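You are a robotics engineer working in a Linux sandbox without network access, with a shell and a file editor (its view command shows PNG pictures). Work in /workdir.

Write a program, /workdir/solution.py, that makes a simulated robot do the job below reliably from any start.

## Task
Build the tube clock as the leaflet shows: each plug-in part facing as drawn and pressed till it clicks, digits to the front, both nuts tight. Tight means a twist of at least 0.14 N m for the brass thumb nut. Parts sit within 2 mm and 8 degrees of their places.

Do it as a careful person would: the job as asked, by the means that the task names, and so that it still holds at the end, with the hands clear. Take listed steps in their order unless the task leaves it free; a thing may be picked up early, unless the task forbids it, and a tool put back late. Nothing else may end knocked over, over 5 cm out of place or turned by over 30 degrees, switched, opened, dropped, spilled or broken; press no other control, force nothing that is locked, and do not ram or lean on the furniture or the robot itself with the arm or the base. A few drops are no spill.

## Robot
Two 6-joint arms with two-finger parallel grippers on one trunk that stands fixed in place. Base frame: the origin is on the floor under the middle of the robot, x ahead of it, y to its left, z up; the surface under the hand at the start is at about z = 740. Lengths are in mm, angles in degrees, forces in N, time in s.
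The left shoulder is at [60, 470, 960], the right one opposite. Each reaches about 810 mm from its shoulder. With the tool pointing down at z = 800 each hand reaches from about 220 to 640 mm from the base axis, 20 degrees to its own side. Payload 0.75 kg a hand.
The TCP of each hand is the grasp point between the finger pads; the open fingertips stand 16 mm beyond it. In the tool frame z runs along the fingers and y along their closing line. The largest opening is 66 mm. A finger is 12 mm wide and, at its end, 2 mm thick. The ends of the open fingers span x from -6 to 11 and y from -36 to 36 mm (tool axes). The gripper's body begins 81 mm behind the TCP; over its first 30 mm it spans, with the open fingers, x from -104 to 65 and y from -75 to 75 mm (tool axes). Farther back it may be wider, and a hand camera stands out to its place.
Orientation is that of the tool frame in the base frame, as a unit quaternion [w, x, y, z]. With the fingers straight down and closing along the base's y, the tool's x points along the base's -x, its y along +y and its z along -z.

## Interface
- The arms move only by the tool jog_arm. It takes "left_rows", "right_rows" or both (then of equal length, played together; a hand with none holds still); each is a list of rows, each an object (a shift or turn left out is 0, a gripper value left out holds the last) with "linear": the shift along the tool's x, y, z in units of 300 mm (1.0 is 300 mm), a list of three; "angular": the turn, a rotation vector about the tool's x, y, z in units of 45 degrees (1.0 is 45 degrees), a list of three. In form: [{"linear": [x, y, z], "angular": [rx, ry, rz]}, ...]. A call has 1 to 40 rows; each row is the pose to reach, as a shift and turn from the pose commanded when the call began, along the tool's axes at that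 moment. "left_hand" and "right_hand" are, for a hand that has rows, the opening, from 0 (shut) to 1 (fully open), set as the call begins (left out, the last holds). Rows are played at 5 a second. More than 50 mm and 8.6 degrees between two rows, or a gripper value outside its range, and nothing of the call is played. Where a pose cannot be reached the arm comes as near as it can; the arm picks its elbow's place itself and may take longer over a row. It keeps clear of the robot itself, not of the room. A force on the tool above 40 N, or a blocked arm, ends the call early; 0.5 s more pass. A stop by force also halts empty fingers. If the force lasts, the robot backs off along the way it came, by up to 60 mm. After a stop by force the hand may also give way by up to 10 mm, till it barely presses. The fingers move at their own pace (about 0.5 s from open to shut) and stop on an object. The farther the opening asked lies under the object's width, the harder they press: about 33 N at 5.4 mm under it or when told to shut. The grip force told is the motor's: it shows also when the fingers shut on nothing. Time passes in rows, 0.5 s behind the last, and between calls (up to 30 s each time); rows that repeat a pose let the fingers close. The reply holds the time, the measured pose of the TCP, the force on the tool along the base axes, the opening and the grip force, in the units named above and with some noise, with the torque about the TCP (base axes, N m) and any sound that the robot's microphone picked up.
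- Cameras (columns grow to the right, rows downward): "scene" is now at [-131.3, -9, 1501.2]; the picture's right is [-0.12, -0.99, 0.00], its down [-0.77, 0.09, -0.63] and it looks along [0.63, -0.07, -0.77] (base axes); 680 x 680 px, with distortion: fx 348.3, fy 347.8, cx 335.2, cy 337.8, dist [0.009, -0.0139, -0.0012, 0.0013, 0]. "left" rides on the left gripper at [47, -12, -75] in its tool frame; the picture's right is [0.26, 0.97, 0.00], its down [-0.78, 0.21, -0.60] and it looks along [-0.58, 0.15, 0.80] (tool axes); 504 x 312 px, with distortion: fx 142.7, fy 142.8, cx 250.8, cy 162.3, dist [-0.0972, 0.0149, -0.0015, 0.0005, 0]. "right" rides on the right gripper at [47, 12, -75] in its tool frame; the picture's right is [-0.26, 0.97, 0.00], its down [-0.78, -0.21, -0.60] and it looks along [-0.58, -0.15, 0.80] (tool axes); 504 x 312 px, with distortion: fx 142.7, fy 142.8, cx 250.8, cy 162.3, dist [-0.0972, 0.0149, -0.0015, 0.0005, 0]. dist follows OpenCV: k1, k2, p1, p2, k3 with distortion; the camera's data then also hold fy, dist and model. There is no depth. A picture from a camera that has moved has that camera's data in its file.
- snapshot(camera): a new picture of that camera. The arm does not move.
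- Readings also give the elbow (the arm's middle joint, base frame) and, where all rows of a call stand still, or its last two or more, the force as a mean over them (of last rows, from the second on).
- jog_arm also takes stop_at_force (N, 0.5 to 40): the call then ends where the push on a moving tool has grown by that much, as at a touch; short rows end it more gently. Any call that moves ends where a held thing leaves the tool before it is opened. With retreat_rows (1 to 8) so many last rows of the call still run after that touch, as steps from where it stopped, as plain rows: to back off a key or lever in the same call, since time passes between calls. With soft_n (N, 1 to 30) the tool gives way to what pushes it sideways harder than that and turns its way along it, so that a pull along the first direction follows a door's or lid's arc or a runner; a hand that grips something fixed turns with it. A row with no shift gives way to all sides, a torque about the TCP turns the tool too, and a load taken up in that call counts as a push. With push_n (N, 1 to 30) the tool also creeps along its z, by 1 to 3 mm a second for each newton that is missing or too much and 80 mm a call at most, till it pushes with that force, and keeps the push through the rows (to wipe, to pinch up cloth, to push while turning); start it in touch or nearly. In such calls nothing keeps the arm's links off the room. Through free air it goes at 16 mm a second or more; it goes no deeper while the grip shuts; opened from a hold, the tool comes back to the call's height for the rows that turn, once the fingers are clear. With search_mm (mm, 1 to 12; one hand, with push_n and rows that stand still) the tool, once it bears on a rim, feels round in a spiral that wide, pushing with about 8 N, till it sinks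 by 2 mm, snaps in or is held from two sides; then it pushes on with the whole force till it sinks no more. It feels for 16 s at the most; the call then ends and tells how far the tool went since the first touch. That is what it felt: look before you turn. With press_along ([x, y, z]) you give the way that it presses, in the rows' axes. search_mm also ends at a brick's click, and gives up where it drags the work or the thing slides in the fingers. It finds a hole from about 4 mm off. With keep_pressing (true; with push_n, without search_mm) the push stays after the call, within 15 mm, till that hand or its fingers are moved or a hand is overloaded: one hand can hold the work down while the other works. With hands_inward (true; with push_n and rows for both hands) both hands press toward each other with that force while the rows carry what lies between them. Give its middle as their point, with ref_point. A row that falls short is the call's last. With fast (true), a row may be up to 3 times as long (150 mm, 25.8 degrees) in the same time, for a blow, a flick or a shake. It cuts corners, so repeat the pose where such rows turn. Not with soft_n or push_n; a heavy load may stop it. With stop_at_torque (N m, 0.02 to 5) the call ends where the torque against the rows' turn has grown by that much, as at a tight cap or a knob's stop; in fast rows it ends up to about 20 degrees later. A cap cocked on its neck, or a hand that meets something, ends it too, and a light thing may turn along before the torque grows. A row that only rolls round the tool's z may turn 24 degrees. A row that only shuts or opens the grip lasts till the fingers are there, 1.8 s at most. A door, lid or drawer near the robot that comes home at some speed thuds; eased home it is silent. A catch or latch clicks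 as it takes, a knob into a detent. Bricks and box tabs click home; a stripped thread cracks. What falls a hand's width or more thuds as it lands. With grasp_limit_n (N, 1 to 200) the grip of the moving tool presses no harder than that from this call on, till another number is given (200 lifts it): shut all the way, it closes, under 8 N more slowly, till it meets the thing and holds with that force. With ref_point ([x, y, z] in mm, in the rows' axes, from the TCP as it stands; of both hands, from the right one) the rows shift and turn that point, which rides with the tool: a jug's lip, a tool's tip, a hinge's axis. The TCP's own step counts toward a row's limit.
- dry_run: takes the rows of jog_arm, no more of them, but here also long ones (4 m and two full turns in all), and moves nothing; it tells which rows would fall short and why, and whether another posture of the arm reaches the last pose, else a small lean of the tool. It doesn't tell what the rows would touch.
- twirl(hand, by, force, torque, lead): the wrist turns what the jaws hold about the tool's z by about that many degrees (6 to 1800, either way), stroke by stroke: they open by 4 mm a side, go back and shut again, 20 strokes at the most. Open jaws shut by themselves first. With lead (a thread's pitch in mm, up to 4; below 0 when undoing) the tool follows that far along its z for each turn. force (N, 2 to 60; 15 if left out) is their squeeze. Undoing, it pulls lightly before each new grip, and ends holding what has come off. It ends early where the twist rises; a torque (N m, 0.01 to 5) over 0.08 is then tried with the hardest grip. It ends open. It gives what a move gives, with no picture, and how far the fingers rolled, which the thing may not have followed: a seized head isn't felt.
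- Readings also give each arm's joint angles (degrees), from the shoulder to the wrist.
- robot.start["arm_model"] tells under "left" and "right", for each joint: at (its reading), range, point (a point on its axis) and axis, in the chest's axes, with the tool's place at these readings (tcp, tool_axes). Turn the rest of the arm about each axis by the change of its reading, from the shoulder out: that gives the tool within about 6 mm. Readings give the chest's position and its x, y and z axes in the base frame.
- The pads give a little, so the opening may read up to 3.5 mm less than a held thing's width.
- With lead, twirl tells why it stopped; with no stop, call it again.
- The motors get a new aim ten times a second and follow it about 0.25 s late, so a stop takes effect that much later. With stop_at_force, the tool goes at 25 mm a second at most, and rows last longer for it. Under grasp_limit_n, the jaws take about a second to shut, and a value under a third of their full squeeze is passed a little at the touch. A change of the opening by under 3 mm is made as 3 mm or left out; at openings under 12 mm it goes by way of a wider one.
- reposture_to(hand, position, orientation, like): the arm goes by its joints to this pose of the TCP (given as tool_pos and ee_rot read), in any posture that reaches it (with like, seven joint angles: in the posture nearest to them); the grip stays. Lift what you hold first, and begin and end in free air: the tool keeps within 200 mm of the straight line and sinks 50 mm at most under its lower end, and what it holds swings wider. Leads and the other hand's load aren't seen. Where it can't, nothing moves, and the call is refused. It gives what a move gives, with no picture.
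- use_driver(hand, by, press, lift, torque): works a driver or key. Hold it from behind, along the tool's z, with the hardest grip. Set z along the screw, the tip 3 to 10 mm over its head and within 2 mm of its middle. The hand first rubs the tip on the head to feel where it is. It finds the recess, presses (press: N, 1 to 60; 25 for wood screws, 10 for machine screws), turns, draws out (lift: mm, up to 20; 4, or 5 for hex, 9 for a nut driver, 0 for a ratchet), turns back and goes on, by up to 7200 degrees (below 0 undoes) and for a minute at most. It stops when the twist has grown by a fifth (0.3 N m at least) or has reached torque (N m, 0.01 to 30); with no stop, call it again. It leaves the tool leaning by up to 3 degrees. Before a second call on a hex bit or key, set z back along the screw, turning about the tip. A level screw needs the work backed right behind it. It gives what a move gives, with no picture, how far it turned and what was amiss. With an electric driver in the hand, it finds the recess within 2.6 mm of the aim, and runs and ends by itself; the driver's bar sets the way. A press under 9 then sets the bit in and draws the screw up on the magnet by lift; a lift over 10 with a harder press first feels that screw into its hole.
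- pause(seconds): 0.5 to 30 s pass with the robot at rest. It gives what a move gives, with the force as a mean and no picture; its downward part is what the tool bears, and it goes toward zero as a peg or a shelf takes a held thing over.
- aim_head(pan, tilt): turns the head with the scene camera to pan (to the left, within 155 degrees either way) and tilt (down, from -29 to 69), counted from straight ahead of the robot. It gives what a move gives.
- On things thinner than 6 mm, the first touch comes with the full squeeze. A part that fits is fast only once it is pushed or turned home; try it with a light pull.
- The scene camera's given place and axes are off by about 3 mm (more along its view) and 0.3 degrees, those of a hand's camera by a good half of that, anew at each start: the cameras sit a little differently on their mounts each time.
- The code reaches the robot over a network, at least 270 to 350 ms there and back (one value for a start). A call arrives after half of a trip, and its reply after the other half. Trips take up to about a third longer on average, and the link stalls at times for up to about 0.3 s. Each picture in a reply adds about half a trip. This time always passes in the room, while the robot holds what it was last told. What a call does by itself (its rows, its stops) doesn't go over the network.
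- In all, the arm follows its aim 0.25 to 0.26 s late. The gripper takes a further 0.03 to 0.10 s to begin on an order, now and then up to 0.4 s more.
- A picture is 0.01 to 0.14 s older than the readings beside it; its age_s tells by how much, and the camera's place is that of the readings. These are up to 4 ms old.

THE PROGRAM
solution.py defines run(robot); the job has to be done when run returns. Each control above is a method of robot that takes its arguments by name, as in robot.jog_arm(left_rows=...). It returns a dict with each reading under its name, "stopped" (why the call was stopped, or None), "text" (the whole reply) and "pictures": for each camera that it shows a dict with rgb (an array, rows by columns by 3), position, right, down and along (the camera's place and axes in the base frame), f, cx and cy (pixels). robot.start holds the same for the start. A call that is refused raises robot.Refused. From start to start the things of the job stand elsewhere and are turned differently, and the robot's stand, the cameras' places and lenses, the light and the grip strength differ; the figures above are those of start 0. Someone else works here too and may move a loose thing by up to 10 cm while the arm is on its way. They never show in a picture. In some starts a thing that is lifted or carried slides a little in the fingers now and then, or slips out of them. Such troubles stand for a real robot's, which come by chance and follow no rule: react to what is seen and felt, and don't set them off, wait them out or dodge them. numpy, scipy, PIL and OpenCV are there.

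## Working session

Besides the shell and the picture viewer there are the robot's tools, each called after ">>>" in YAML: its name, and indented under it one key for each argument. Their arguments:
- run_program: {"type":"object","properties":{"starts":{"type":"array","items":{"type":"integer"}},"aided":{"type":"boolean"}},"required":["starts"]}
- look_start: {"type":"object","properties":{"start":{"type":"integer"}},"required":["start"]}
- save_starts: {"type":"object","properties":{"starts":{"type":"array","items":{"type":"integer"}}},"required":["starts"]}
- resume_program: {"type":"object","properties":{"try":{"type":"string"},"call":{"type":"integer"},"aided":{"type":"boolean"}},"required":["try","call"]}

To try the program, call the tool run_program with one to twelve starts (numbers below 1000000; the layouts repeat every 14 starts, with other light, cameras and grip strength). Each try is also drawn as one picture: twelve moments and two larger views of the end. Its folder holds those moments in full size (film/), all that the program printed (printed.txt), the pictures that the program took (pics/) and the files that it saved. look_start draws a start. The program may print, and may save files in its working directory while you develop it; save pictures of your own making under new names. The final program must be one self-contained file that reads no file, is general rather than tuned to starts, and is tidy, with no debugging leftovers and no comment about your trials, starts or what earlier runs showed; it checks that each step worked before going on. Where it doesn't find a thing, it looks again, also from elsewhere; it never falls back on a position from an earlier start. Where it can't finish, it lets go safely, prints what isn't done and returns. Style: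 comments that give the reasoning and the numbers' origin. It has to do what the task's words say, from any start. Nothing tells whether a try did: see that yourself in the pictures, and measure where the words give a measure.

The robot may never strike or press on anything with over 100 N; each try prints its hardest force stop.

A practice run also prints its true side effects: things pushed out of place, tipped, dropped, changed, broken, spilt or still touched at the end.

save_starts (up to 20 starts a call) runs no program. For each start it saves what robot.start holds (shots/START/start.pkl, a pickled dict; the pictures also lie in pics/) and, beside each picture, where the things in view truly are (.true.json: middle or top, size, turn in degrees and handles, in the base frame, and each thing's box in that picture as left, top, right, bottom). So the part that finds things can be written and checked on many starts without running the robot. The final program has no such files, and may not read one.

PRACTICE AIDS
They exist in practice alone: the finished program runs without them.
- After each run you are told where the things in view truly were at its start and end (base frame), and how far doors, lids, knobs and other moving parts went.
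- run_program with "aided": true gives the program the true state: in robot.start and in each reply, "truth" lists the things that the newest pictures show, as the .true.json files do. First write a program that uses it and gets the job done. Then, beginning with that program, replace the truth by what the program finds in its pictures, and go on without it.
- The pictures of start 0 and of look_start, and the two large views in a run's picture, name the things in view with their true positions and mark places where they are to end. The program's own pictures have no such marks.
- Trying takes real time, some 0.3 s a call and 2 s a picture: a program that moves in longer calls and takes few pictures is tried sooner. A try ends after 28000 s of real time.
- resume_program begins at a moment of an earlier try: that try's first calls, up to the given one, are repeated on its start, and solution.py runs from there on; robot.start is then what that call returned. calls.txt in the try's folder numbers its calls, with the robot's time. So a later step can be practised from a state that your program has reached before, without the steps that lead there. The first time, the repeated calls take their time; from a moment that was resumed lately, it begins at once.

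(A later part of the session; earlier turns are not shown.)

```bash
cd /workdir; cat src/75_plan.py src/90_run.py dev/g.py
```

```text
# ----------------------------------------------------------------------------
# Choosing a grip: one that an arm can reach and has room for, both where the
# thing lies and where it is to go.
# ----------------------------------------------------------------------------

# The outline of a finger's pad, from 35 mm up round the tip and back.
PAD = np.vstack([np.linspace(a, b, 40) for a, b in (((-14.6, 0, -18), (-2, 0, 16)), ((-2, 0, 16), (10, 0, 16)),
                                                    ((10, 0, 16), (17, 0, -18)))])
TIP = np.array([4.0, 0.0, 16.0])
# Leaning to the camera's side, the hand clears the table up to 50 degrees; the other way its long side dips early.
LEANS = (0, 5, 10, 15, 20, 25, 30, 35, 40, 45, 50, -5, -10, -15, -20)
ALL_ROUND = np.arange(0, 360, 15)
# How high above a part's foot the fingertips end.  A module sinks 2 mm into its socket before it needs a push, and
# its board ends at 7 mm: held at 3 mm it has 4 mm in the pads.
TIP_HEIGHTS = {"chip": 3.0, "red module": 3.2, "blue module": 3.2, "buzzer": 4.8, "sleeve": 8.0, "nut": 2.5, "tube": 45.0}
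DEEP_GRIPS = ("sleeve", "tube", "plate")


class Grip:
    """The tool's pose in a thing's frame, with its lowest point at low and the pads centred on point below top.

    The pads end up width apart, or down to narrowest if the thing may turn between them.
    """

    def __init__(self, point, axes, low, top, width=0.0, gape=0.0, cost=0.0, narrowest=None):
        pad = PAD @ axes.T
        lift = low - pad[:, 2].min()
        touching = pad[pad[:, 2] + lift < top]
        self.tool = pose((*(point - (touching.min(0) + touching.max(0))[:2] / 2), lift), axes)
        self.pivot = np.array([*point, (max(low, 0) + top) / 2])
        self.width, self.narrowest, self.opening, self.cost = width, narrowest or width, min(width + gape, WIDEST), cost


def plate_grips(plate):
    """The fingers go into two holes and take the web between them; a finger fits a hole up to 34 degrees of lean.

    The bars of the plate's rest lie under its outer holes.  From behind and without a lean, the camera sees little
    of the base past the plate.
    """
    low, rolls = (0.3, [0]) if plate.on_table else (-4, (0, 7, -7, 14, -14, 20, -20))
    return [Grip((x, RING_Y), turn(Y * roll) @ pointing(heading, lean), low, 3, width, 18,
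                 0.003 * x * x + 0.15 * abs(lean) + 0.03 * roll ** 2 + 0.5 * max(10 - lean, 0) * (heading == 270))
            for x, width in ((0, 5), (30.5, 14), (-30.5, 14)) for heading in (90, 270)
            for lean in (0, 8, 15, 20, 25, 30, 34, -8, -15) for roll in rolls]


def rough_grips(thing, gape):
    """Grips that only serve to bring a part nearer.

    A light part turns square to the pads when they meet it askew, or else it is held by its corners.  Held off its
    middle, it can be got from close beside something else.
    """
    size = thing.kind.size
    if len(size) == 2:
        sides = [(heading, 2 * size[0], 0) for heading in ALL_ROUND]
    else:
        sides = [(90 * k + askew, 2 * np.abs(heading_vector(90 * k + askew)) @ (size[1], size[0], 0), askew)
                 for k in range(4) for askew in (0, 8, -8, 15, -15, 25, -25, 35, -35, 45)]
    low = TIP_HEIGHTS["tube"] if thing.kind.name == "tube" else 2.5
    return [Grip(heading_vector(heading)[:2] * aside, pointing(heading, lean), low, min(size[-1], 62), width, gape,
                 lean_cost(lean) + 0.3 * abs(askew) + 3 * abs(aside), 2 * min(size[:-1]) if askew else None)
            for heading, width, askew in sides if width < 50 for lean in LEANS
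            for aside in ((0, 3.5, -3.5) if abs(lean) <= 10 else [0])]


def lean_cost(lean):
    return 0.15 * abs(lean) + 0.1 * max(-lean, 0) + 0.5 * max(lean - 40, 0) + 0.8 * max(lean - 45, 0)


def grips(thing, rough):
    """The ways to hold a thing."""
    kind = thing.kind
    # On the base the rings leave no room for a wide opening.
    gape = 8 if thing.perched else 14
    if kind.name == "base":
        # The base is wider than the hand opens.  The notch between its two middle rings is near its centre.
        return [Grip((0, RING_Y), pointing(heading, lean), BOARD + 3, RING_TOP, 19, 15, 0.5 * abs(lean))
                for heading in (0, 180) for lean in LEANS if abs(lean) <= 20]
    if kind.name == "plate":
        return plate_grips(thing)
    if rough:
        return rough_grips(thing, gape)
    if kind.fallen:
        return [rolling_grip(kind, lean) for lean in (45, 40, 35, 30)]
    return [Grip((0, 0), pointing(heading, lean), TIP_HEIGHTS[kind.name], min(kind.size[-1], 62), 2 * kind.size[-2], gape,
                 lean_cost(lean))
            for heading in (ALL_ROUND if len(kind.size) == 2 else (0, 180))
            for lean in LEANS if lean <= (15 if kind.name in PLUGS else 25)]


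def rolling_grip(kind, lean):
    """A grip that leans along y, to roll a fallen part by leaning back.  The tips stay 2 mm inside the part's far side."""
    grip = Grip((0, 0), pointing(90, lean), 2.5, kind.size[-1], 2 * kind.size[0], 14)
    grip.tool[1, 3] -= max(carry(grip.tool, PAD)[:, 1].max() + 2 - kind.size[-2], 0)
    return grip


def rolled(kind, angle):
    """The pose in which a fallen part stands on the edge of its far side."""
    axes, half = turn(-X * angle), np.array([0, kind.size[-2], kind.size[-1] / 2])
    return pose(Z * (np.abs(axes[2]) @ half), axes) @ pose(-Z * half[2])


def reach_cost(arm, tool, lift=0.0):
    """Counts against a pose near the end of a joint's range, where the arm is stretched and least exact."""
    joints = arm.solve(tool)
    if joints is None or (lift and arm.leeway(shifted(tool, Z * lift)) < 0):
        return np.inf
    leeway = np.minimum(joints - LOWEST, HIGHEST - joints).min()
    return np.inf if leeway < 0 else 0.3 * max(14 - leeway, 0) + 0.01 * abs(joints[5])


def room_cost(tool, opening, boxes, least=1.5):
    """Counts against a pose with little room round the hand."""
    cloud = carry(tool, hand_points(opening))
    body = cloud[-len(BODY_POINTS):]
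    room = min(room_around(cloud, boxes), room_around(body, boxes) - 5, body[:, 2].min() - TABLE - 5)
    return np.inf if room < least else 1.5 * max(6 - room, 0) + 0.2 * max(15 - room_ahead(body), 0)


def plan(arms, thing, goals, boxes, rough, misses):
    """The best (arm, grip, goal) to take a thing to one of the goals, each (cost, pose); None if there is none.

    After a miss the costs are shuffled a little, so that the next try is with another grip and from another side.
    """
    chance = np.random.default_rng(misses)
    offers = [(grip.cost + reach_cost(arm, thing.frame @ grip.tool, 15) + 6 * misses * chance.random(), arm, grip)
              for grip in grips(thing, rough) for arm in arms]
    best = np.inf, None
    for cost, arm, grip in sorted(offers, key=first_of):
        if cost >= best[0]:
            break
        start = thing.frame @ grip.tool
        cost += room_cost(start, grip.opening, boxes)
        if cost >= best[0]:
            continue
        spin = arm.solve(start)[5]
        ends = [(extra + reach_cost(arm, goal @ grip.tool, 25), goal) for extra, goal in goals if cost + extra < best[0]]
        for more, goal in sorted(ends, key=first_of):
            if cost + more >= best[0]:
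                break
            more += 0.01 * abs(arm.solve(goal @ grip.tool)[5] - spin) + room_cost(goal @ grip.tool, grip.width + 7, boxes, 0.5)
            if cost + more < best[0]:
                best = cost + more, (arm, grip, goal)
    return best[1]


def finish(job):
    """Builds on after each trouble, till the same step has failed twenty times."""
    failures, left = 0, None
    while failures < 20:
        try:
            if failures:
                job.clear_hands()
            job.build()
            break
        except (Trouble, job.link.robot.Refused) as trouble:
            print(f"Trouble: {trouble}.")
            failures, left = failures + 1 if job.left_to_do() == left else 1, job.left_to_do()
    try:
        job.clear_hands()
        for arm in job.arms:
            job.park(arm)
    except (Trouble, job.link.robot.Refused) as trouble:
        print(f"Trouble: {trouble}.")
    print("Not done: " + ", ".join(job.left_to_do()) + "." if job.left_to_do() else "The clock is built.")


def run(robot):
    finish(Job(robot))

# ---- dev harness
import time, pickle, os, sys, types, atexit, traceback, glob, copyreg
np.set_printoptions(suppress=True,precision=1,linewidth=200)
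_out=open('out.txt','w'); _T0=time.process_time()
def _f(x):
    if isinstance(x,(float,np.floating)): return round(float(x),2)
    if isinstance(x,np.ndarray): return '['+' '.join(f'{v:.1f}' for v in x.ravel())+']'
    return x
def say(*a): print(*map(_f,a),file=_out,flush=True)
GRIPF={}; SHOTS=[]; MOVES=[]; TRUTH={}; NCALL=[0]; JOB=[None]
NAMES={'base':'clock base','plate':'gold cover plate','rack':'tube rack','chip':'controller chip','red module':'red power module','blue module':'blue timer module','buzzer':'round buzzer','sleeve':'black sleeve','nut':'brass thumb nut','tube':'digit tube'}
_call=Link.call
def _logged(self,name,**kw):
    r=_call(self,name,**kw); NCALL[0]+=1
    if r.get('truth'): TRUTH['last']=r['truth']['things'] if isinstance(r['truth'],dict) else r['truth']
    GRIPF.update({s:r[s+'_grip_force'] for s in ('left','right') if s+'_grip_force' in r})
    if r.get('heard'): say('   HEARD',r['heard'],NCALL[0])
    extra=[l for l in r['text'].split('\n') if l.split(':')[0] not in r and 'joints allow' not in l and l.strip()]
    if name!='snapshot' and (extra or r['stopped'] or 'push_n' in kw): say('   call',NCALL[0],str(r['stopped'])[:64],str(extra)[:200] if extra else '',*[r[k] for k in r if 'since the first' in k])
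    if name=='snapshot' and kw['camera']=='scene': SHOTS.append(dict(tag='scene',side='scene',picture={k:v for k,v in r['pictures']['scene'].items() if k!='rgb'},call=NCALL[0],truth=TRUTH.get('last')))
    return r
Link.call=_logged
_look=Arm.look
def _look2(self):
    s=_look(self)
    SHOTS.append(dict(tag=sys._getframe(1).f_code.co_name,side=self.side,camera=s.camera,joints=self.joints.copy(),opening=self.opening,mount=self.mount.copy(),blur=self.lens.blur,call=NCALL[0],truth=TRUTH.get('last'),held=self.held and (self.held.kind.name,self.hold.copy()),base=JOB[0].bench.base))
    return s
Arm.look=_look2
_learn=Arm.learn
def _learn2(self,short,way,travel):
    MOVES.append((self.side,NCALL[0],self.joints.copy(),short.copy(),way.copy(),travel,self.sag.copy(),self.slack.copy(),self.opening,self.held and self.held.kind.name)); _learn(self,short,way,travel)
Arm.learn=_learn2
LAST={}
_fit=fit
def fit(*a,**k):
    m=_fit(*a,**k); LAST['m']=m; ALLM.append(m); del ALLM[:-6]; return m
ALLM=[]; SPOTS=[]
_spot=spot
def spot(*a,**k):
    r=_spot(*a,**k); SPOTS.append(r[0]); return r
def vs(name,F):
    if name not in KINDS or (name in LIES and 0):
        c=[t for t in TRUTH.get('last') or [] if t['name']==NAMES[name.split(' ',1)[1]]]
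        if not c: return ''
        t=min(c,key=lambda t:norm(F[:2,3]-t['centre'][:2])); return f"err {_f(F[:2,3]-t['centre'][:2])} tilt {t.get('tilt')} z {t['foot_top_z']}"
    c=[t for t in TRUTH.get('last') or [] if t['name']==NAMES[name]]
    if not c: return ''
    h=KINDS[name].size[-1] if name!='base' else 49; mid=carry(F,(0,0,h/2)); t=min(c,key=lambda t:norm(mid-t['centre']))
    d=mid-t['centre']; d[2]=mid[2]-sum(t['foot_top_z'])/2
    return f"err {_f(d)}"+('' if KINDS[name].round else f" {wrap(yaw_of(F)-t['yaw'],180 if name=='rack' else 360):.1f}")+(f" tilt {t['tilt']}" if t.get('tilt') else '')
def hook(cls,name,after=None,before=None):
    f=getattr(cls,name)
    def g(*a,**k):
        c=before(*a,**k) if before else None
        r=f(*a,**k)
        if after: after(r,c,*a,**k)
        return r
    setattr(cls,name,g)
def n_(): return f"#{len(SHOTS)-1}"
hook(Looking,'see_base',lambda r,c,j,arm,shot: (VERB or LAST['m'].score<.6 or norm(gap(j.bench.base,c)[:3])>2.5) and say('   base',n_(),LAST['m'].score,LAST['m'].shown,'moved',gap(j.bench.base,c)[[0,1,2,5]],vs('base',j.bench.base)),lambda j,arm,shot:j.bench.base)
def _ms(): return ' '.join('%.2f'%m.score for m in ALLM[-4:])
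hook(Looking,'see_loose',lambda r,c,j,arm,t,s: say('   loose',n_(),t.kind.name,MER[-1] if MER else _ms(),'moved',gap(t.frame,c)[[0,1,5]],vs(t.kind.name,t.frame)),lambda j,arm,t,s:(ALLM.clear(),MER.clear(),t.frame)[2])
hook(Looking,'see_held',lambda r,c,j,arm,shot: say('   held',n_(),r,*(['moved',gap(arm.hold,c)] if arm.hold is not c else []),vs(arm.held.kind.name,arm.tool@arm.hold)),lambda j,arm,shot:arm.hold)
hook(Looking,'survey',lambda r,c,j: say('survey',n_(),'base',vs('base',j.bench.base),'|'.join(t.kind.name[:4]+' '+_vv(t) for t in j.bench.loose if not t.racked),'rack',j.bench.rack is not None and vs('rack',j.bench.rack)))
def _vv(t):
    s=vs(t.kind.name,t.frame); return s.replace('err ','') if s else str(_f(t.frame[:2,3]))
hook(Looking,'hunt',lambda r,c,j,name: say('hunt found',n_(),[_vv(t) for t in j.bench.of_kind(name)]),lambda j,name:say('== hunt',name,NCALL[0]))
hook(Handling,'take',lambda r,c,j,t,*a,**k: r and say('  took',t.kind.name,'open',r[0].opening,'grip',GRIPF[r[0].side],'call',NCALL[0]))
hook(Looking,'face_tube',lambda r,c,j,t: say('  face',n_(),len(SHOTS)-c,'views',LAST['m'].score,vs('tube',t.frame)),lambda j,t:len(SHOTS))
hook(Arm,'press',lambda r,c,arm,F,*a,**k: say('   press',-F[2],'F',arm.force,'moved',gap(arm.tool,c)[:3],arm.held and 'z %.1f'%((inv(JOB[0].bench.base)@arm.tool@arm.hold)[2,3])),lambda arm,*a,**k:arm.tool)
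hook(Looking,'see_rack',lambda r,c,j,arm,shot: (VERB or LAST['m'].score<.62) and say('   rack',n_(),LAST['m'].score,LAST['m'].shown,vs('rack',j.bench.rack),'z',j.bench.rack[2,3]-740))
hook(Looking,'learn_arm',lambda r,c,j,arm,v: say('learn',arm.side,len(arm.views),'blur',arm.lens.blur,'mount',arm.mount[:3,3]-arm.told_mount[:3,3],'off',arm.offsets,'stand',arm.stand,vs('base',j.bench.base)))
hook(Looking,'see_mounted',lambda r,c,j,arm,t: say('  mounted',n_(),t.kind.name,r[0],gap(r[1],t.frame),'true',vs(t.kind.name,j.bench.base@t.frame)))
hook(Handling,'land',lambda r,c,j,arm,m,d: say('  land',np.array(m.aside),NCALL[0]-c,'calls depth',r,'at',m.feet(arm,arm.tool)[:,:2]),lambda *a:NCALL[0])
hook(Handling,'lower',lambda r,c,j,arm,m,d: say('  lower',d,'depth',m.depth(arm),'F',arm.force))
hook(Handling,'feel_table',lambda r,c,j,arm,t,g: say('   table',arm.side,t.frame[2,3]-c[2,3],vs(t.kind.name,t.frame)),lambda j,arm,t,g:t.frame)
hook(Looking,'see_gripped',lambda r,c,j,arm: say('   gripped',n_(),LAST['m'].score,'moved',gap(arm.hold,c)[[0,1,2,5]],'tip',carry(inv(arm.hold),PAD)[:,2].min(),vs(arm.held.kind.name,arm.tool@arm.hold)),lambda j,arm:arm.hold)
def nuts_(): return [(t['foot_top_z'][0],t['yaw']) for t in TRUTH.get('last') or [] if 'nut' in t['name']]
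hook(Job,'run_down',lambda r,c,j,*a: say('  down',NCALL[0]-c,'calls',nuts_()),lambda *a:NCALL[0])
hook(Looking,'see_facing',lambda r,c,j,t: say('  facing',n_(),len(SHOTS)-c,'views',r,'true',vs('tube',j.bench.base@t.frame)),lambda j,t:len(SHOTS))
hook(Looking,'examine',lambda r,c,j,t: say('  examined',n_(),t.kind.name,t.frame[:2,3],vs(t.kind.name,t.frame)))
_rc=recognise; MER=[]
def recognise(shot,kind,*a,**k):
    r=_rc(shot,kind,*a,**k); MER.append('%.2f'%r[0])
    if sys._getframe(1).f_code.co_name in ('examine','<listcomp>') and a[1]==6: EXM.setdefault(kind,[]).append(r[0])
    return r
EXM={}
_ex=Looking.examine
def _ex2(self,t):
    EXM.clear()
    try: return _ex(self,t)
    finally: say('  lies',n_(),' | '.join(k.name[:3]+' '+' '.join('%.2f'%v for v in V) for k,V in EXM.items()))
Looking.examine=_ex2
hook(Job,'align_tube',None,lambda j,t:(say('== align call',NCALL[0]),save(j)))
hook(Job,'tighten',lambda r,c,j,*a: say('  nuts',nuts_()))
def _rec(job):
    say('== recover call',NCALL[0],'last shot',n_(),'last scores',_ms()); say(*[l.strip()[19:] for l in EXC[-1].split('\n') if 'File' in l and not l.endswith('in g')][-5:]); save(job)
hook(Handling,'clear_hands',None,_rec)
EXC=['']
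def _ti(self,*a): Exception.__init__(self,*a); EXC.append(''.join(traceback.format_stack()[:-1]))
Trouble.__init__=_ti
hook(Job,'prepare',None,lambda j:save(j))
_plan=plan
def plan(arms,thing,*a,**k):
    r=_plan(arms,thing,*a,**k)
    say('  plan',thing.kind.name,thing.frame[:2,3],yaw_of(thing.frame),*(['none'] if r is None else [r[0].side,'lean %.0f roll %.0f'%tuple(-np.degrees(np.arcsin(r[1].tool[2,:2]))),'w',r[1].width,'to',r[2][:2,3],'leeway',r[0].leeway(thing.frame@r[1].tool),r[0].leeway(r[2]@r[1].tool)])); return r
_print=print
def print(*a,**k):
    _print(*a,**k)
    if 'file' not in k: _print('>>',*a,'call',NCALL[0],'cpu',round(time.process_time()-_T0),file=_out,flush=True)
VERB=False
def dump(): pickle.dump(SHOTS,open('log.pkl','wb')); pickle.dump(MOVES,open('moves.pkl','wb'))
class _P(pickle.Pickler):
    def persistent_id(self,o):
        if isinstance(o,Kind): return ('kind',o.part,LIES[o.part].index(o) if o.fallen else 0)
        if isinstance(o,Lens): return ('lens',[k for k,v in self.lenses.items() if v is o][0],o.blur)
        if o is self.robot: return ('robot',)
def save(job):
    dump()
    with open(f'state{NCALL[0]}.pkl','wb') as f:
        p=_P(f); p.robot=job.link.robot; p.lenses={a.side:a.lens for a in job.arms}|{'scene':job.bench.lens}; p.dump(job)
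    if not os.path.exists('lenses.pkl'): pickle.dump({k:dict(rgb=np.zeros((v.height,v.width),bool),f=v.focus[0],fy=v.focus[1],cx=v.middle[0],cy=v.middle[1],dist=v.dist) for k,v in p.lenses.items()},open('lenses.pkl','wb'))
def restore(robot,run,call):
    d=glob.glob(f'/workdir/runs/{run}*/state{call}.pkl')[0]; L=pickle.load(open(os.path.dirname(d)+'/lenses.pkl','rb'))
    class U(pickle.Unpickler):
        def persistent_load(self,i):
            if i[0]=='kind': return LIES[i[1]][i[2]] if len(i)>2 and i[2] else KINDS[i[1]]
            if i[0]=='robot': return robot
            if not isinstance(L[i[1]],Lens): L[i[1]]=Lens(L[i[1]])
            L[i[1]].blur=i[2]; return L[i[1]]
    NCALL[0]=call; return U(open(d,'rb')).load()
hook(Job,'mount',None,lambda j,name:(say('==',name,'call',NCALL[0]),save(j)))
hook(Job,'tighten',None,lambda j,*a:(say('== tighten call',NCALL[0]),save(j)))
hook(Job,'place_base',None,lambda j,*a:(say('== place_base call',NCALL[0]),save(j)))
_m=types.ModuleType('sol'); sys.modules['sol']=_m
for _k,_v in list(globals().items()):
    if isinstance(_v,type) and _v.__module__==__name__: _v.__module__='sol'; setattr(_m,_k,_v)
def run(robot):
    job=JOB[0]=restore(robot,*RESUME) if RESUME else Job(robot)
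    try: main(job)
    except Exception: say(*[l for l in traceback.format_exc().split('\n') if 'File' in l and not l.endswith('in g')][-5:],traceback.format_exc().split('\n')[-2]); _print('FAILED')
    finally: dump()
RESUME=None
def main(job): finish(job)
Thing.seen=False; Thing.doubted=False; Thing.fumbles=0; Bench.stale=False
```

```bash
cd /workdir; cat src/80_looking.py
```

```text
# ----------------------------------------------------------------------------
# Looking about: with the head, and closely with the hands.
# ----------------------------------------------------------------------------

# Views for calibration as (distance, spin, lean, toward); between them they work every joint.
VIEWS = [(230, 0, 0, 0), (190, 60, 0, 0), (180, 100, 25, 100), (170, 0, 30, 0), (180, -100, 25, -100),
         (170, -40, 25, 70), (170, 40, 25, -70)]
# Six patches that cover the bench; from 300 mm a hand's camera shows one whole, and sharper than the head's does.
PATCHES, PATCH_SPAN = [np.array([x, y, TABLE]) for x in (380, 650) for y in (-425, -135, 155)], np.array([145, 155])


class Looking:
    def __init__(self, robot):
        self.link = Link(robot)
        self.arms = [Arm(self.link, side) for side in ("left", "right")]
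        self.bench = Bench(self.link)
        self.anchors, self.head = [], tuple(robot.start["head pan, tilt"])

    def other(self, arm):
        return self.arms[arm is self.arms[0]]

    def nearest(self, frame):
        return min(self.arms, key=lambda arm: apart(frame, pose(arm.shoulder)))

    def ready(self):
        return [arm for arm in self.arms if len(arm.views) >= 4]

    def go(self, arm, target):
        """Moves a hand and its load through free air."""
        if self.other(arm).held is None:
            self.park(self.other(arm))
        self.fly(arm, target)

    def fly(self, arm, target):
        thing = arm.held
        load = None if thing is None else carry(arm.hold, thing.cloud())
        reply = travel(arm, target, self.bench.boxes(thing), load)
        self.check_hold(arm)
        if reply["stopped"]:
            raise Trouble(f"the {arm.side} arm was stopped: {reply['stopped']}")

    def check_hold(self, arm):
        """No part is under 5 mm wide, and the pads give by 3.5 mm at most."""
        if arm.held is not None and (arm.opening < 1.2 or arm.emptied):
            name, arm.held = arm.held.kind.part, None
            self.bench.lost[name] = arm.tool[:3, 3]
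            raise Trouble(f"the {name} is no longer in the hand")

    def park(self, arm):
        """Puts a hand beside the bench, out of the other's way and out of the head camera's view."""
        if not arm.parked:
            self.fly(arm, pose((300, np.sign(arm.shoulder[1]) * 430, 960), pointing(0)))
            arm.parked = True

    def head_pictures(self):
        """Pictures of the bench with the hands out of the way; for a second and third the head turns aside."""
        for arm in self.arms:
            self.park(arm)
        yield self.bench.picture()
        for aside in (-15, 15):
            self.link.call("aim_head", pan=self.head[0] + aside, tilt=self.head[1] - 5)
            shot = self.bench.picture()
            self.link.call("aim_head", pan=self.head[0], tilt=self.head[1])
            yield shot

    def hand_pictures(self):
        """Pictures of the bench patch by patch, each with its patch; they also show what is hidden from the head."""
        for patch in PATCHES:
            arm = self.nearest(pose(patch))
            tool = view_pose(arm, patch, 300)
            if tool is not None:
                arm.grip(WIDEST)
                self.go(arm, tool)
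                yield arm.look(), patch

    def survey(self):
        bench = self.bench
        for shot in self.head_pictures():
            if bench.find_base(shot):
                return bench.survey(shot)
        if not any(bench.find_base(shot) for shot, _ in self.hand_pictures()):
            raise Trouble("the base is not in sight")
        bench.survey(next(self.head_pictures()))

    def hunt(self, name):
        """Looks for a kind of part that the last survey lacks, first with the head and then with the hands."""
        bench = self.bench

        def shows(shot, middle, span):
            if bench.rack is None:
                bench.find_rack(shot)
            if name == "plate":
                bench.find_plate(bench.bare(shot))
            else:
                bench.find_small(shot, middle, span)
            return bool(bench.of_kind(name))

        if not (any(shows(shot, SMALL_BENCH, SMALL_SPAN) for shot in self.head_pictures())
                or any(shows(shot, patch, PATCH_SPAN) for shot, patch in self.hand_pictures())):
            # The part may be among the specks that were passed over, or else at a place that was given up.
            if bench.fixtures is None:
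                bench.failures.clear()
            bench.fixtures = None
            raise Trouble(f"no {name} is in sight")

    def look_at(self, arm, point, room, distance, *slant):
        """A picture of a point from that far, or from as much farther as leaves the hand that room; None beyond reach."""
        for farther in range(0, 121, 20):
            tool = view_pose(arm, point, distance + farther, *slant)
            cloud = None if tool is None else carry(tool, hand_points(WIDEST))
            if tool is not None and room_around(cloud, self.bench.boxes()) > room and room_ahead(cloud) > 0:
                self.go(arm, tool)
                return arm.look()
        return None

    def learn_arm(self, arm, views):
        """Looks at the base from several sides, to learn how far the arm's readings are off."""
        bench = self.bench
        arm.grip(WIDEST)
        for view in views:
            # Before calibration the hand may be 20 mm from where it is read.
            shot = self.look_at(arm, carry(bench.base, 15 * Z), 35, *view)
            if shot is None:
                continue
            match = fit(shot, BASE, slide(shot, BASE, bench.base, 30, 1.5)[1], (10, 10, 10, 5, 5, 5), (3, 1.5, 0.7, 0), rounds=5)
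            if match.score < 0.75:
                continue
            if not arm.views:
                find_blur(shot, BASE, match.frame)
            arm.views.append((arm.joints.copy(), inv(shot.camera) @ match.frame, match.sure, len(self.anchors) - 1))
            arm.mount = find_mount(arm.lens, arm.brightest, arm.told_mount)
            places = calibrate(self.arms, self.anchors)
            bench.base = level(*places[-1, :2], TABLE, places[-1, 2])

    def learn_arms(self, *lessons):
        """Calibrates on the base where the head camera has just seen it, and then that camera on the arms."""
        bench, seen = self.bench, self.bench.base
        self.anchors.append((*seen[:2, 3], yaw_of(seen)))
        for arm, views in lessons:
            self.learn_arm(arm, views)
        bench.mend(bench.base[:3, 3] - seen[:3, 3])
        if any(arm not in self.ready() for arm, _ in lessons):
            raise Trouble("too few good views of the base")

    def past_hands(self, arm, shot):
        """A hand's picture without its load and without the other hand, where that holds on near by."""
        other = self.other(arm)
        if arm.held is not None:
            shot = shot.without(shot.cover(arm.held.kind.solids, arm.tool @ arm.hold))
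        if other.held is not None:
            shot = shot.without(grow(finger_mask(shot.lens, inv(other.tool) @ shot.camera, other.opening), 2))
        return shot

    def see_base(self, arm, shot):
        """Measures the base in a hand's picture."""
        bench, model, shot = self.bench, self.bench.clock(), self.past_hands(arm, shot)
        glass = [GLASS.moved(*thing.frame[:3, 3]) for thing in bench.mounted if thing.kind.name == "tube"]
        if glass:
            shot = shot.without(shot.cover(glass, bench.base, 1))
        known, doubt = upright(bench.base, TABLE), (4, 4, 1.5, 0.5, 0.5, 3)
        match = fit(shot, model, bench.base, doubt, (3, 1.2, 0), known)
        if match.score < 0.75:
            # Seen along the row, the wall of a hole in the plate can pass for its rim, 4.5 mm farther on.
            other = max((fit(shot, model, match.frame @ pose(X * by), doubt, (1.2, 0), known) for by in (4.5, -4.5)),
                        key=score_of)
            match = other if other.score > match.score + 0.05 else match
        if match.score < 0.62:
            found = max((slide(shot, model, known @ level(0, 0, 0, yaw), 40, 1.5) for yaw in (0, 7, -7)), key=first_of)[1]
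            match = max(match, fit(shot, model, found, (10, 10, 1.5, 0.5, 0.5, 8), (3, 1.5, 0.7, 0)), key=score_of)
        # Glare on the plate spoils the score, so a fit that stays where the base was needs less.
        if match.score < (0.35 if apart(match.frame, known) < 3 else 0.5) or match.shown < 0.03:
            bench.stale = True
            raise Trouble("the base is not where it was")
        bench.move_base(match.frame)

    def see_rack(self, arm, shot):
        """Measures the rack in a hand's picture; its tubes go with it."""
        bench, model, shot = self.bench, self.bench.stock(), self.past_hands(arm, shot)
        match = fit(shot, model, slide(shot, model, bench.rack, 10, 1.5)[1], (6, 6, 2, 0.4, 0.4, 3), (2, 1, 0))
        if match.score < 0.5:
            bench.stale = True
            raise Trouble("the rack is not where it was")
        bench.move_rack(upright(match.frame, match.frame[2, 3]))

    def see_loose(self, arm, thing, span):
        """Measures a thing that lies within span of where it was last seen."""
        kind, shot, frame = thing.kind, arm.look(), thing.frame
        if kind.name == "base" or thing.perched:
            self.see_base(arm, shot)
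        if kind.name == "base":
            thing.frame = upright(self.bench.base, TABLE)
            return
        spin = 0.01 if kind.round or kind.name == "tube" else 8
        if thing.perched:
            match = fit(shot, kind.visible, frame, (3, 3, 1.5, 4, 4, spin), (2, 1, 0))
            good, frame = match.score > 0.55 and match.shown > 0.3, match.frame
        elif kind.name == "tube":
            match = fit(self.only_tube(shot, thing), TUBE, frame, (4, 4, *ON_TABLE, spin), (2, 1, 0))
            good, frame = match.score > 0.6 and match.shown > 0.3, upright(match.frame, frame[2, 3])
        elif kind.large:
            # The plate lies on its rest or on the table; its size in the picture tells which.
            starts = [slide(shot, sketch, upright(frame, TABLE + rest), span, 1.5)[1]
                      for sketch, rest in ((kind.sketch, kind.rest), (kind.solids, 0))]
            match = max((fit(shot, kind.solids, start, (4, 4, 2, 0.3, 0.3, spin), (2, 1, 0)) for start in [frame] + starts),
                        key=score_of)
            good, frame = match.score > 0.65 and match.shown > 0.3, upright(match.frame, match.frame[2, 3])
        else:
            turns = [0] if kind.fallen or kind.round else kind.turns if span > 10 else range(0, 360, 90)
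            score, frame = recognise(shot, kind, frame, span, turns)
            good = score > kind.merit - 0.1
        if not good:
            self.bench.put_by(thing)
            raise Trouble(f"the {kind.name} is not where it was")
        thing.frame, thing.seen, thing.doubted = frame, True, False

    def examine(self, thing):
        """Finds out from two sides how a part lies that may have fallen."""
        arm, kinds = self.nearest(thing.frame), LIES[thing.kind.part]
        arm.grip(WIDEST)
        shots = [self.look_at(arm, thing.frame[:3, 3], 15, 140, *slant) for slant in ((0, 10, 0), (60, 20, 70), (-60, 20, -70))]
        shots, offers = [shot for shot in shots if shot is not None], []
        for kind in kinds:
            for first in shots[:2]:
                frame = recognise(first, kind, thing.frame, 15 + kind.size[-2], kind.turns, False)[1]
                scores, frames = zip(*(recognise(shot, kind, frame, 6, [0]) for shot in shots))
                # The views agree within 2.5 mm on what lies on the table, but not on a hole in something higher.
                spread = max(apart(frame, other) for other in frames) if kind.fallen else 0
                offers.append((np.median(scores) - 0.1 * max(spread - 2.5, 0), kind, frame))
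        offers = [(score, kind, frame) for score, kind, frame in offers if score > kind.merit]
        if not offers:
            self.bench.put_by(thing)
            raise Trouble(f"no {thing.kind.part} lies there")
        _, thing.kind, thing.frame = max(offers, key=first_of)
        thing.seen, thing.doubted = True, False
        if thing.kind.fallen and thing.kind.round:
            # It can be rolled any way, and an arm rolls best about its own length.
            thing.frame = level(*thing.frame[:3, 3], arm.outward(thing.frame[:3, 3]))

    def only_tube(self, shot, tube):
        """Hides the other tubes from a picture, as far as they do not stand behind this one."""
        own = shot.cover([Solid((0, 0, 7), 11, 55, "glass")], tube.frame, 0)
        for thing in self.bench.of_kind("tube"):
            if thing is not tube:
                cover = shot.cover([GLASS], thing.frame, 1)
                nearer = apart(thing.frame, shot.camera) < apart(tube.frame, shot.camera)
                shot = shot.without(cover if nearer else cover & ~own)
        return shot

    def face_tube(self, tube):
        """Measures which way a tube faces, from its stripe and its digit, till three views agree."""
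        arm, yaws = self.nearest(tube.frame), []
        arm.grip(WIDEST)
        # The first view is from the robot's side; the others are from the tube's front, which tells most.
        for aside in (0, 18, -18, 0, 30, -30):
            shot = self.tube_view(arm, tube.frame, yaw_of(tube.frame) + 90 + aside if yaws else aside, 30)
            if shot is None:
                continue
            if tube.racked:
                self.see_rack(arm, shot)
            else:
                tube.frame = fit(shot, LOOSE_TUBE[:1] + TUBE_SKETCH, tube.frame, (4, 4, *ON_TABLE, 0.01), (3, 1.5, 0)).frame
            shot = self.only_tube(shot, tube)
            rough = max((fit(shot, TUBE, tube.frame @ level(0, 0, 0, yaw), (1, 1, *ON_TABLE, 8), (0.5,), rounds=2, judged=0.5)
                         for yaw in (range(-45, 46, 15) if len(yaws) > 1 else range(0, 360, 15))), key=score_of)
            match = max((fit(shot, TUBE, rough.frame @ level(0, 0, 0, yaw), (1, 1, *ON_TABLE, 15), (1, 0, 0))
                         for yaw in (0, -8, 8)), key=score_of)
            if match.score < 0.5:
                continue
            tube.frame = upright(match.frame, tube.frame[2, 3])
            yaws.append(yaw_of(match.frame))
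            offsets = wrap(np.array(yaws) - yaws[-1])
            near = offsets[np.abs(offsets) < 4]
            if len(near) >= 3 or (len(near) == 2 and len(yaws) >= 4):
                tube.frame = tube.frame @ level(0, 0, 0, near.mean())
                return
        self.bench.put_by(tube)
        raise Trouble("no clear view of a tube")

    def see_facing(self, tube):
        """Measures how far a mounted tube is turned from the front, by the stripe that shows under the plate."""
        bench, angles = self.bench, []
        arm = self.nearest(bench.base @ tube.frame)
        arm.grip(WIDEST)
        for aside in (0, 10, -10, 0, 20, -20):
            shot = self.tube_view(arm, bench.base @ tube.frame, yaw_of(bench.base) + 90 + aside, 35)
            if shot is None:
                continue
            self.see_base(arm, shot)
            angle = stripe_angle(shot, bench.base @ tube.frame)
            angles += [] if angle is None else [angle]
            # One view is good to 3 degrees, which settles it for a tube that looks right.
            if len(angles) == 3 or (len(angles) == 1 and abs(angles[0]) < 3):
                return float(np.median(angles))
        raise Trouble("no clear view of a tube's stripe")

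    def tube_view(self, arm, frame, heading, lean):
        """A picture of a tube along that heading, or nearly, from as near as the other tubes allow; None beyond reach."""
        for turned in (0, -15, 15, -30, 30, -50, 50):
            axes = pointing(heading + turned, lean)
            for distance in range(130, 200, 8):
                sight = np.array([-0.3, -np.sign(arm.mount[1, 3]) * 0.08, 0.95]) * distance
                tool = pose(carry(frame, 25 * Z) - axes @ (sight + arm.mount[:3, 3]), axes)
                if arm.leeway(tool) > 2 and room_around(carry(tool, hand_points(WIDEST)), self.bench.boxes()) > 10:
                    self.go(arm, tool)
                    return arm.look()
        return None

    def see_gripped(self, arm):
        """Measures a thing that the pads have closed on, while it still stands and its height is known."""
        shot, kind = arm.look(), arm.held.kind
        doubt = (1.5, 1.5, 0.2, 0.3, 0.3, 0.01 if kind.round or kind.name == "tube" else 2)
        match = fit(shot, kind.visible, arm.tool @ arm.hold, doubt, (2, 1, 0))
        if match.score > 0.6:
            arm.hold = inv(arm.tool) @ match.frame
        arm.glimpse, arm.pushed = shot.image, False

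    def see_held(self, arm, shot):
        """Measures how the held thing sits in the fingers.

        The pads fix it across them.  By its weight it slides down or swings; after a push it may be anywhere along them.
        """
        kind, pivot = arm.held.kind, pose(arm.grasp.pivot)
        solids = [solid.moved(*-arm.grasp.pivot) for solid in kind.visible]
        shot = Shot(shot.image, shot.lens, arm.mount, shot.hidden)
        # The busy board behind a small part can mislead a fit, so there is none while the part shows as before.
        inside = ~grow(shot.hidden | ~shot.cover(kind.visible, arm.hold, 0), 1 if kind.name == "tube" else 2)
        if not kind.large and same_place(arm.glimpse, shot.image, inside):
            return 1.0
        doubt = (1.5, 1.5, 2, 2, 5, 1.5) if kind.large else (1.5 if arm.pushed else 0.4, 0.3, 2, 0.5, 3, 0.5)
        match = fit(shot, solids, arm.hold @ pivot, doubt, (2, 1, 0))
        if match.score < 0.55:
            starts = [nudged(arm.hold @ pivot, (0, 0, sunk, 0, swing, 0)) for sunk in (0, 4) for swing in (-16, -8, 0, 8, 16)]
            slid = max((fit(shot, solids, start, (1.5, 0.3, 2, 0.5, 5, 0.5), (2, 1, 0)) for start in starts), key=score_of)
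            match = slid if slid.score > match.score + 0.12 else match
        if match.score > 0.55:
            arm.hold, arm.glimpse = match.frame @ inv(pivot), shot.image
        return match.score

    def see_swing(self, arm):
        """Measures how far a push has swung a tube between the pads, which takes the plain table behind its foot."""
        shot, pivot = arm.look(), pose(arm.grasp.pivot)
        shot = Shot(shot.image, shot.lens, arm.mount, shot.hidden)
        solids = [solid.moved(*-arm.grasp.pivot) for solid in LOOSE_TUBE]
        starts = [nudged(arm.hold @ pivot, (0, 0, 0, 0, swing, 0)) for swing in range(-24, 25, 4)]
        match = max((fit(shot, solids, start, (0.7, 0.3, 1.2, 0.5, 2, 0.5), (0.7, 0), judged=0.7) for start in starts),
                    key=score_of)
        arm.hold = match.frame @ inv(pivot)

    def see_both(self, arm):
        """Measures the held thing and the base in one picture, so that the arm's errors cancel."""
        self.check_hold(arm)
        shot = arm.look()
        # A hole hides a tube's foot, and the rest of it would pass for a tube that has swung.
        if not (arm.pushed and arm.held.kind.name == "tube"):
            self.see_held(arm, shot)
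        self.see_base(arm, shot)

    def see_mounted(self, arm, thing):
        """Measures a part on the base.  Gives the fit's score and the part's pose there."""
        shot, kind = arm.look(), thing.kind
        self.see_base(arm, shot)
        shot = Shot(shot.image, shot.lens, inv(self.bench.base) @ shot.camera, shot.hidden)
        match = fit(shot, kind.solids, thing.frame, (2, 2, 2, 1, 1, 0.01 if kind.round else 4), (1.5, 0.7, 0))
        return match.score, match.frame
```

```bash
cd /workdir; cat src/82_handling.py
```

```text
# ----------------------------------------------------------------------------
# Handling: taking, letting down into openings, and letting go.
# ----------------------------------------------------------------------------

# Where a part is aimed in one try after another, in units of its play: twice at the middle, then round it.
PECKS = 1.4 * np.array([(0, 0), (0, 0), (1, 0), (-1, 0), (0, 1), (0, -1), (0, 0), (2, 0), (-2, 0), (1, 1), (-1, -1),
                        (1, -1), (-1, 1), (0, 0)])


class Mouth:
    """An opening or a stud of the base, as the pose there of a part whose foot just meets it."""

    def __init__(self, bench, seat, height, play):
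        self.bench, self.play = bench, play
        self.place, self.aside = pose((*seat[:2, 3], height), seat), (0, 0)

    @property
    def frame(self):
        return self.bench.base @ shifted(self.place, (*self.aside, 0))

    def tool(self, arm, above):
        return shifted(self.frame, above * Z) @ inv(arm.hold)

    def feet(self, arm, tool):
        return carry(inv(self.frame) @ tool @ arm.hold, arm.held.kind.feet) - arm.held.kind.feet

    def depth(self, arm):
        """How far the held part is in; the plate counts by the hole that is held up most."""
        return -self.feet(arm, arm.tool)[:, 2].max()


class Handling(Looking):
    def take(self, thing, goals, rough=False):
        """Takes a thing with a grip that serves for one of the goals.  Gives the arm and that goal, or None."""
        for _ in range(4):
            choice = plan(self.ready(), thing, goals, self.bench.boxes(thing), rough, thing.fumbles + self.bench.misses(thing))
            if choice is None:
                return None
            arm, grip, goal = choice
            if self.approach(arm, thing, grip):
                try:
                    self.close_on(arm, thing, grip)
                except Trouble:
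                    self.bench.fumble(thing)
                    raise
                arm.move(raised(arm, arm.tool, 15), pace=5, free=False)
                arm.move(raised(arm, arm.tool, 15), pace=8)
                self.check_hold(arm)
                return arm, goal
        raise Trouble(f"no steady view of the {thing.kind.name}")

    def approach(self, arm, thing, grip):
        """Brings the open fingers over a thing, looking twice.  Tells whether the grip still serves."""
        planned = thing.frame
        # The last look is taken with the fingertips just above the thing.
        close = pose(Z * (6 + thing.kind.size[-1] - carry(grip.tool, TIP)[2]) / grip.tool[2, 2])
        arm.grip(grip.opening)
        self.go(arm, thing.frame @ grip.tool @ pose(-50 * Z))
        for span in (30, 8):
            self.see_loose(arm, thing, span)
            tool = thing.frame @ grip.tool
            if ((np.abs(gap(thing.frame, planned)[[2, 5]]) > (6, 12)).any() or arm.leeway(tool) < 0
                    or room_cost(tool, grip.opening, self.bench.boxes(thing), 0) == np.inf):
                return False
            arm.settle(tool @ close, 1.2, 1 if span > 8 else 2)
        return True

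    def feel_table(self, arm, thing, grip):
        """Lets the open fingertips down on the table beside a part.

        Far from the base the arm's height is some 3 mm off, and the pictures' error lies along their line of sight.
        """
        tool, sight = thing.frame @ grip.tool, thing.frame[:3, 3] - (arm.tool @ arm.mount)[:3, 3]
        below = shifted(tool, Z * (thing.frame[2, 3] - 6 - carry(tool, PAD)[:, 2].min()))
        arm.move(tool, below, pace=4, free=False)
        felt = carry(arm.tool, PAD)[:, 2].min() - thing.frame[2, 3]
        if felt > 6:
            raise Trouble(f"a finger has come down on something beside the {thing.kind.name}")
        thing.frame = shifted(thing.frame, sight * np.clip(felt, -5, 4) / sight[2])

    def descend(self, arm, tool):
        """Lets the open fingers down round a thing.  The joints are so soft that a finger that lands on it does no harm."""
        arm.move(tool, pace=4, free=False)
        if arm.tool[2, 3] > tool[2, 3] + 5:
            raise Trouble("a finger has come down on something")

    def close_on(self, arm, thing, grip):
        name = thing.kind.name
        if thing.on_table and name not in ("base", "tube"):
            self.feel_table(arm, thing, grip)
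        tool = thing.frame @ grip.tool
        self.descend(arm, tool)
        # Closing shakes the joints loose and the hand may sink, which matters where the pads have only 4 mm to hold.
        for attempt in range(4):
            if attempt:
                arm.grip(grip.opening)
            arm.settle(tool, 0.9, 3, height=1.5)
            before = arm.tool
            arm.grip(0)
            if max(abs(frame[2, 3] - tool[2, 3]) for frame in (before, arm.tool)) < (2.5 if name in DEEP_GRIPS else 1.2):
                break
        # The pads give by 3.5 mm at most.
        if not grip.narrowest - 4.5 < arm.opening < grip.width + 2:
            self.let_go(arm, max(grip.opening - arm.opening, 3))
            raise Trouble(f"the {name} is not square between the fingers")
        arm.held, arm.grasp, arm.emptied, arm.hold = thing, grip, False, inv(arm.tool) @ thing.frame
        # The pads have drawn the thing to their middle.
        arm.hold[1, 3] = inv(grip.tool)[1, 3]
        if thing in self.bench.loose:
            self.bench.loose.remove(thing)
        thing.racked = False
        self.see_gripped(arm)

    def let_go(self, arm, gape=8):
        arm.ease()
        arm.grip(min(arm.opening + gape, WIDEST))
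        arm.held = None
        arm.move(arm.tool @ pose(-14 * Z), pace=4, free=False)
        arm.move(arm.tool @ pose(-36 * Z), pace=12)

    def hover(self, arm, mouth):
        """Brings the held part just over a mouth."""
        self.go(arm, mouth.tool(arm, 25))
        for above in (8, 3.5):
            self.see_both(arm)
            arm.move(mouth.tool(arm, above), pace=6)

    def lift_off(self, arm, mouth):
        if mouth.depth(arm) > -1.2:
            arm.ease()
            arm.move(shifted(arm.tool, Z * (mouth.depth(arm) + 3.5)), pace=3, free=False)

    def pecks(self, arm, mouth):
        """Shifts a mouth's aim from try to try, with a new picture before every other one."""
        # Each miss swings a tube a degree or so between the pads, so it is taken afresh after half of the tries.
        for count, aside in enumerate(PECKS[:7] if arm.held.kind.name == "tube" else PECKS):
            if count and count % 2 == 0:
                self.lift_off(arm, mouth)
                self.see_both(arm)
            mouth.aside = aside * mouth.play
            yield count
        raise Trouble(f"the {arm.held.kind.name} does not go into its place")

    def land(self, arm, mouth, depth):
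        """Lets the held part down by that depth below a mouth.  Gives how far it got.

        The joints stick and slip by a millimetre, so the hand tries poses in the air till one of them is right.
        """
        self.lift_off(arm, mouth)
        for tries in range(14):
            above = -mouth.depth(arm)
            miss = np.linalg.norm(mouth.feet(arm, arm.tool_at(arm.dipped(arm.joints, above)))[:, :2], axis=1).max()
            if miss < mouth.play * (1 + 0.08 * tries) and 1.2 < above < 6:
                break
            goal = arm.joints_for(mouth.tool(arm, 0))
            arm.follow([arm.dipped(goal, -above if 2 < above < 5 else -3.5)], free=above > 1.2)
        self.check_hold(arm)
        arm.dip(depth - mouth.depth(arm))
        arm.pushed = True
        return mouth.depth(arm)

    def lower(self, arm, mouth, depth):
        """Takes the held part on down by steps, as long as it follows.  A step that is blocked pushes with 7 N."""
        while mouth.depth(arm) < depth - 1.5:
            goal = min(mouth.depth(arm) + 7, depth + 1)
            arm.move(mouth.tool(arm, -goal), pace=3, free=False)
            self.check_hold(arm)
            if goal > depth or mouth.depth(arm) < goal - 4:
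                break

    def insert(self, arm, mouth, depth):
        """Takes the held part into a hole or over a stud, and on to that depth."""
        self.hover(arm, mouth)
        for _ in self.pecks(arm, mouth):
            if self.land(arm, mouth, 4) > 1.5:
                self.lower(arm, mouth, min(depth, 6.5))
                # A part that stands on the edge may have slid up in the fingers instead.
                self.see_both(arm)
                if mouth.depth(arm) > min(0.5 * depth, 3.2):
                    return self.lower(arm, mouth, depth)

    def set_down(self, arm, goal):
        """Lowers the held thing on to a level place, 3 mm farther than it should go."""
        bench, thing = self.bench, arm.held
        self.go(arm, shifted(goal @ inv(arm.hold), 18 * Z))
        if thing.kind.name == "tube":
            self.see_swing(arm)
        arm.settle(shifted(goal @ inv(arm.hold), 14 * Z), 1.0, 2)
        self.check_hold(arm)
        arm.move(shifted(goal @ inv(arm.hold), -3 * Z), pace=3, free=False)
        middle = arm.tool @ arm.hold @ pose(Z * thing.kind.size[-1] / 2)
        thing.frame = upright(middle, TABLE if thing.kind.fallen else goal[2, 3])
        if tilt_of(goal) > 30:
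            thing.kind = KINDS[thing.kind.part]
        if thing.kind.name == "base":
            bench.base = thing.frame
        else:
            bench.loose.append(thing)
        self.let_go(arm, 14)

    def spare_places(self, thing, avoid, hand_over=False):
        """Goals for a part on the open table, with room round them.

        They are near the part and within easy reach of an arm; to hand it over, they are as near as can be to both.
        """
        bench = self.bench
        boxes = bench.boxes(thing) + [(avoid, (130, 55, 20))] + [(pose(place), (12, 10)) for place in bench.clutter]
        places = []
        for place in (np.array([x, y, TABLE]) for x in range(290, 521, 25) for y in range(-375, 276, 25)):
            reaches = [norm((place - arm.shoulder)[:2]) for arm in self.ready()]
            if room_around(place[None] + 5 * Z, boxes) > 38 and (hand_over or min(reaches) < 540):
                places.append((0.05 * max(reaches) if hand_over else 0.01 * norm(place - thing.frame[:3, 3]), place))
        goals = [(cost, level(*place, yaw)) for cost, place in sorted(places, key=first_of)[:12] for yaw in ALL_ROUND[::2]]
        if thing.kind.fallen:
            # It has to be rolled on from there.
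            tool = rolling_grip(thing.kind, 45).tool
            goals = [(cost + min(30, *(reach_cost(arm, goal @ tool) + room_cost(goal @ tool, 40, boxes) for arm in self.ready())), goal)
                     for cost, goal in goals]
        return goals

    def shift(self, thing, avoid, hand_over=False):
        """Takes a part to a free place where it is easy to get at."""
        taken = self.take(thing, self.spare_places(thing, avoid, hand_over), rough=True)
        if taken is None:
            self.bench.fumble(thing)
            raise Trouble(f"the {thing.kind.name} is out of reach")
        self.set_down(*taken)

    def stand_up(self, thing):
        """Gets a part that may have fallen back on its foot, by quarter turns.

        Low over the table the hand leans through 85 degrees at the most, and the part tips on by itself.
        """
        for _ in range(7):
            self.examine(thing)
            if not thing.kind.fallen:
                return
            angles = [90] if thing.kind.part == "tube" else [85, 80, 75, 70]
            taken = self.take(thing, [(cost + 90 - angle, goal @ rolled(thing.kind, angle))
                                      for cost, goal in self.spare_places(thing, self.bench.base) for angle in angles])
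            if taken is None:
                self.shift(thing, self.bench.base)
            else:
                self.set_down(*taken)
        raise Trouble(f"the {thing.kind.part} does not stand up")

    def put_back(self, arm):
        """Sets the held thing down on a free place, or else where it came from."""
        bench, thing = self.bench, arm.held
        if bench.stale and thing.kind.name != "base":
            shot = next(self.head_pictures())
            bench.find_base(shot)
            bench.find_rack(shot)
        goals, boxes = [] if thing.kind.large else self.spare_places(thing, bench.base), bench.boxes(thing)
        goals = [(cost + reach_cost(arm, goal @ inv(arm.hold), 20), goal) for cost, goal in goals + [(20, thing.frame)]]
        goals = [(cost + room_cost(goal @ inv(arm.hold), arm.opening + 14, boxes, 0), goal)
                 for cost, goal in sorted(goals, key=first_of)[:30] if cost < np.inf]
        self.set_down(arm, min(goals + [(1e3, thing.frame)], key=first_of)[1])

    def clear_hands(self):
        """Gets both hands empty and up from the work."""
        for arm in self.arms:
            if arm.held in self.bench.mounted:
                self.let_go(arm, 14)
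            elif not arm.parked:
                arm.ease()
                arm.move(raised(arm, arm.tool, 40), pace=6, free=False)
            self.check_hold(arm)
            if arm.held is not None:
                self.put_back(arm)
```

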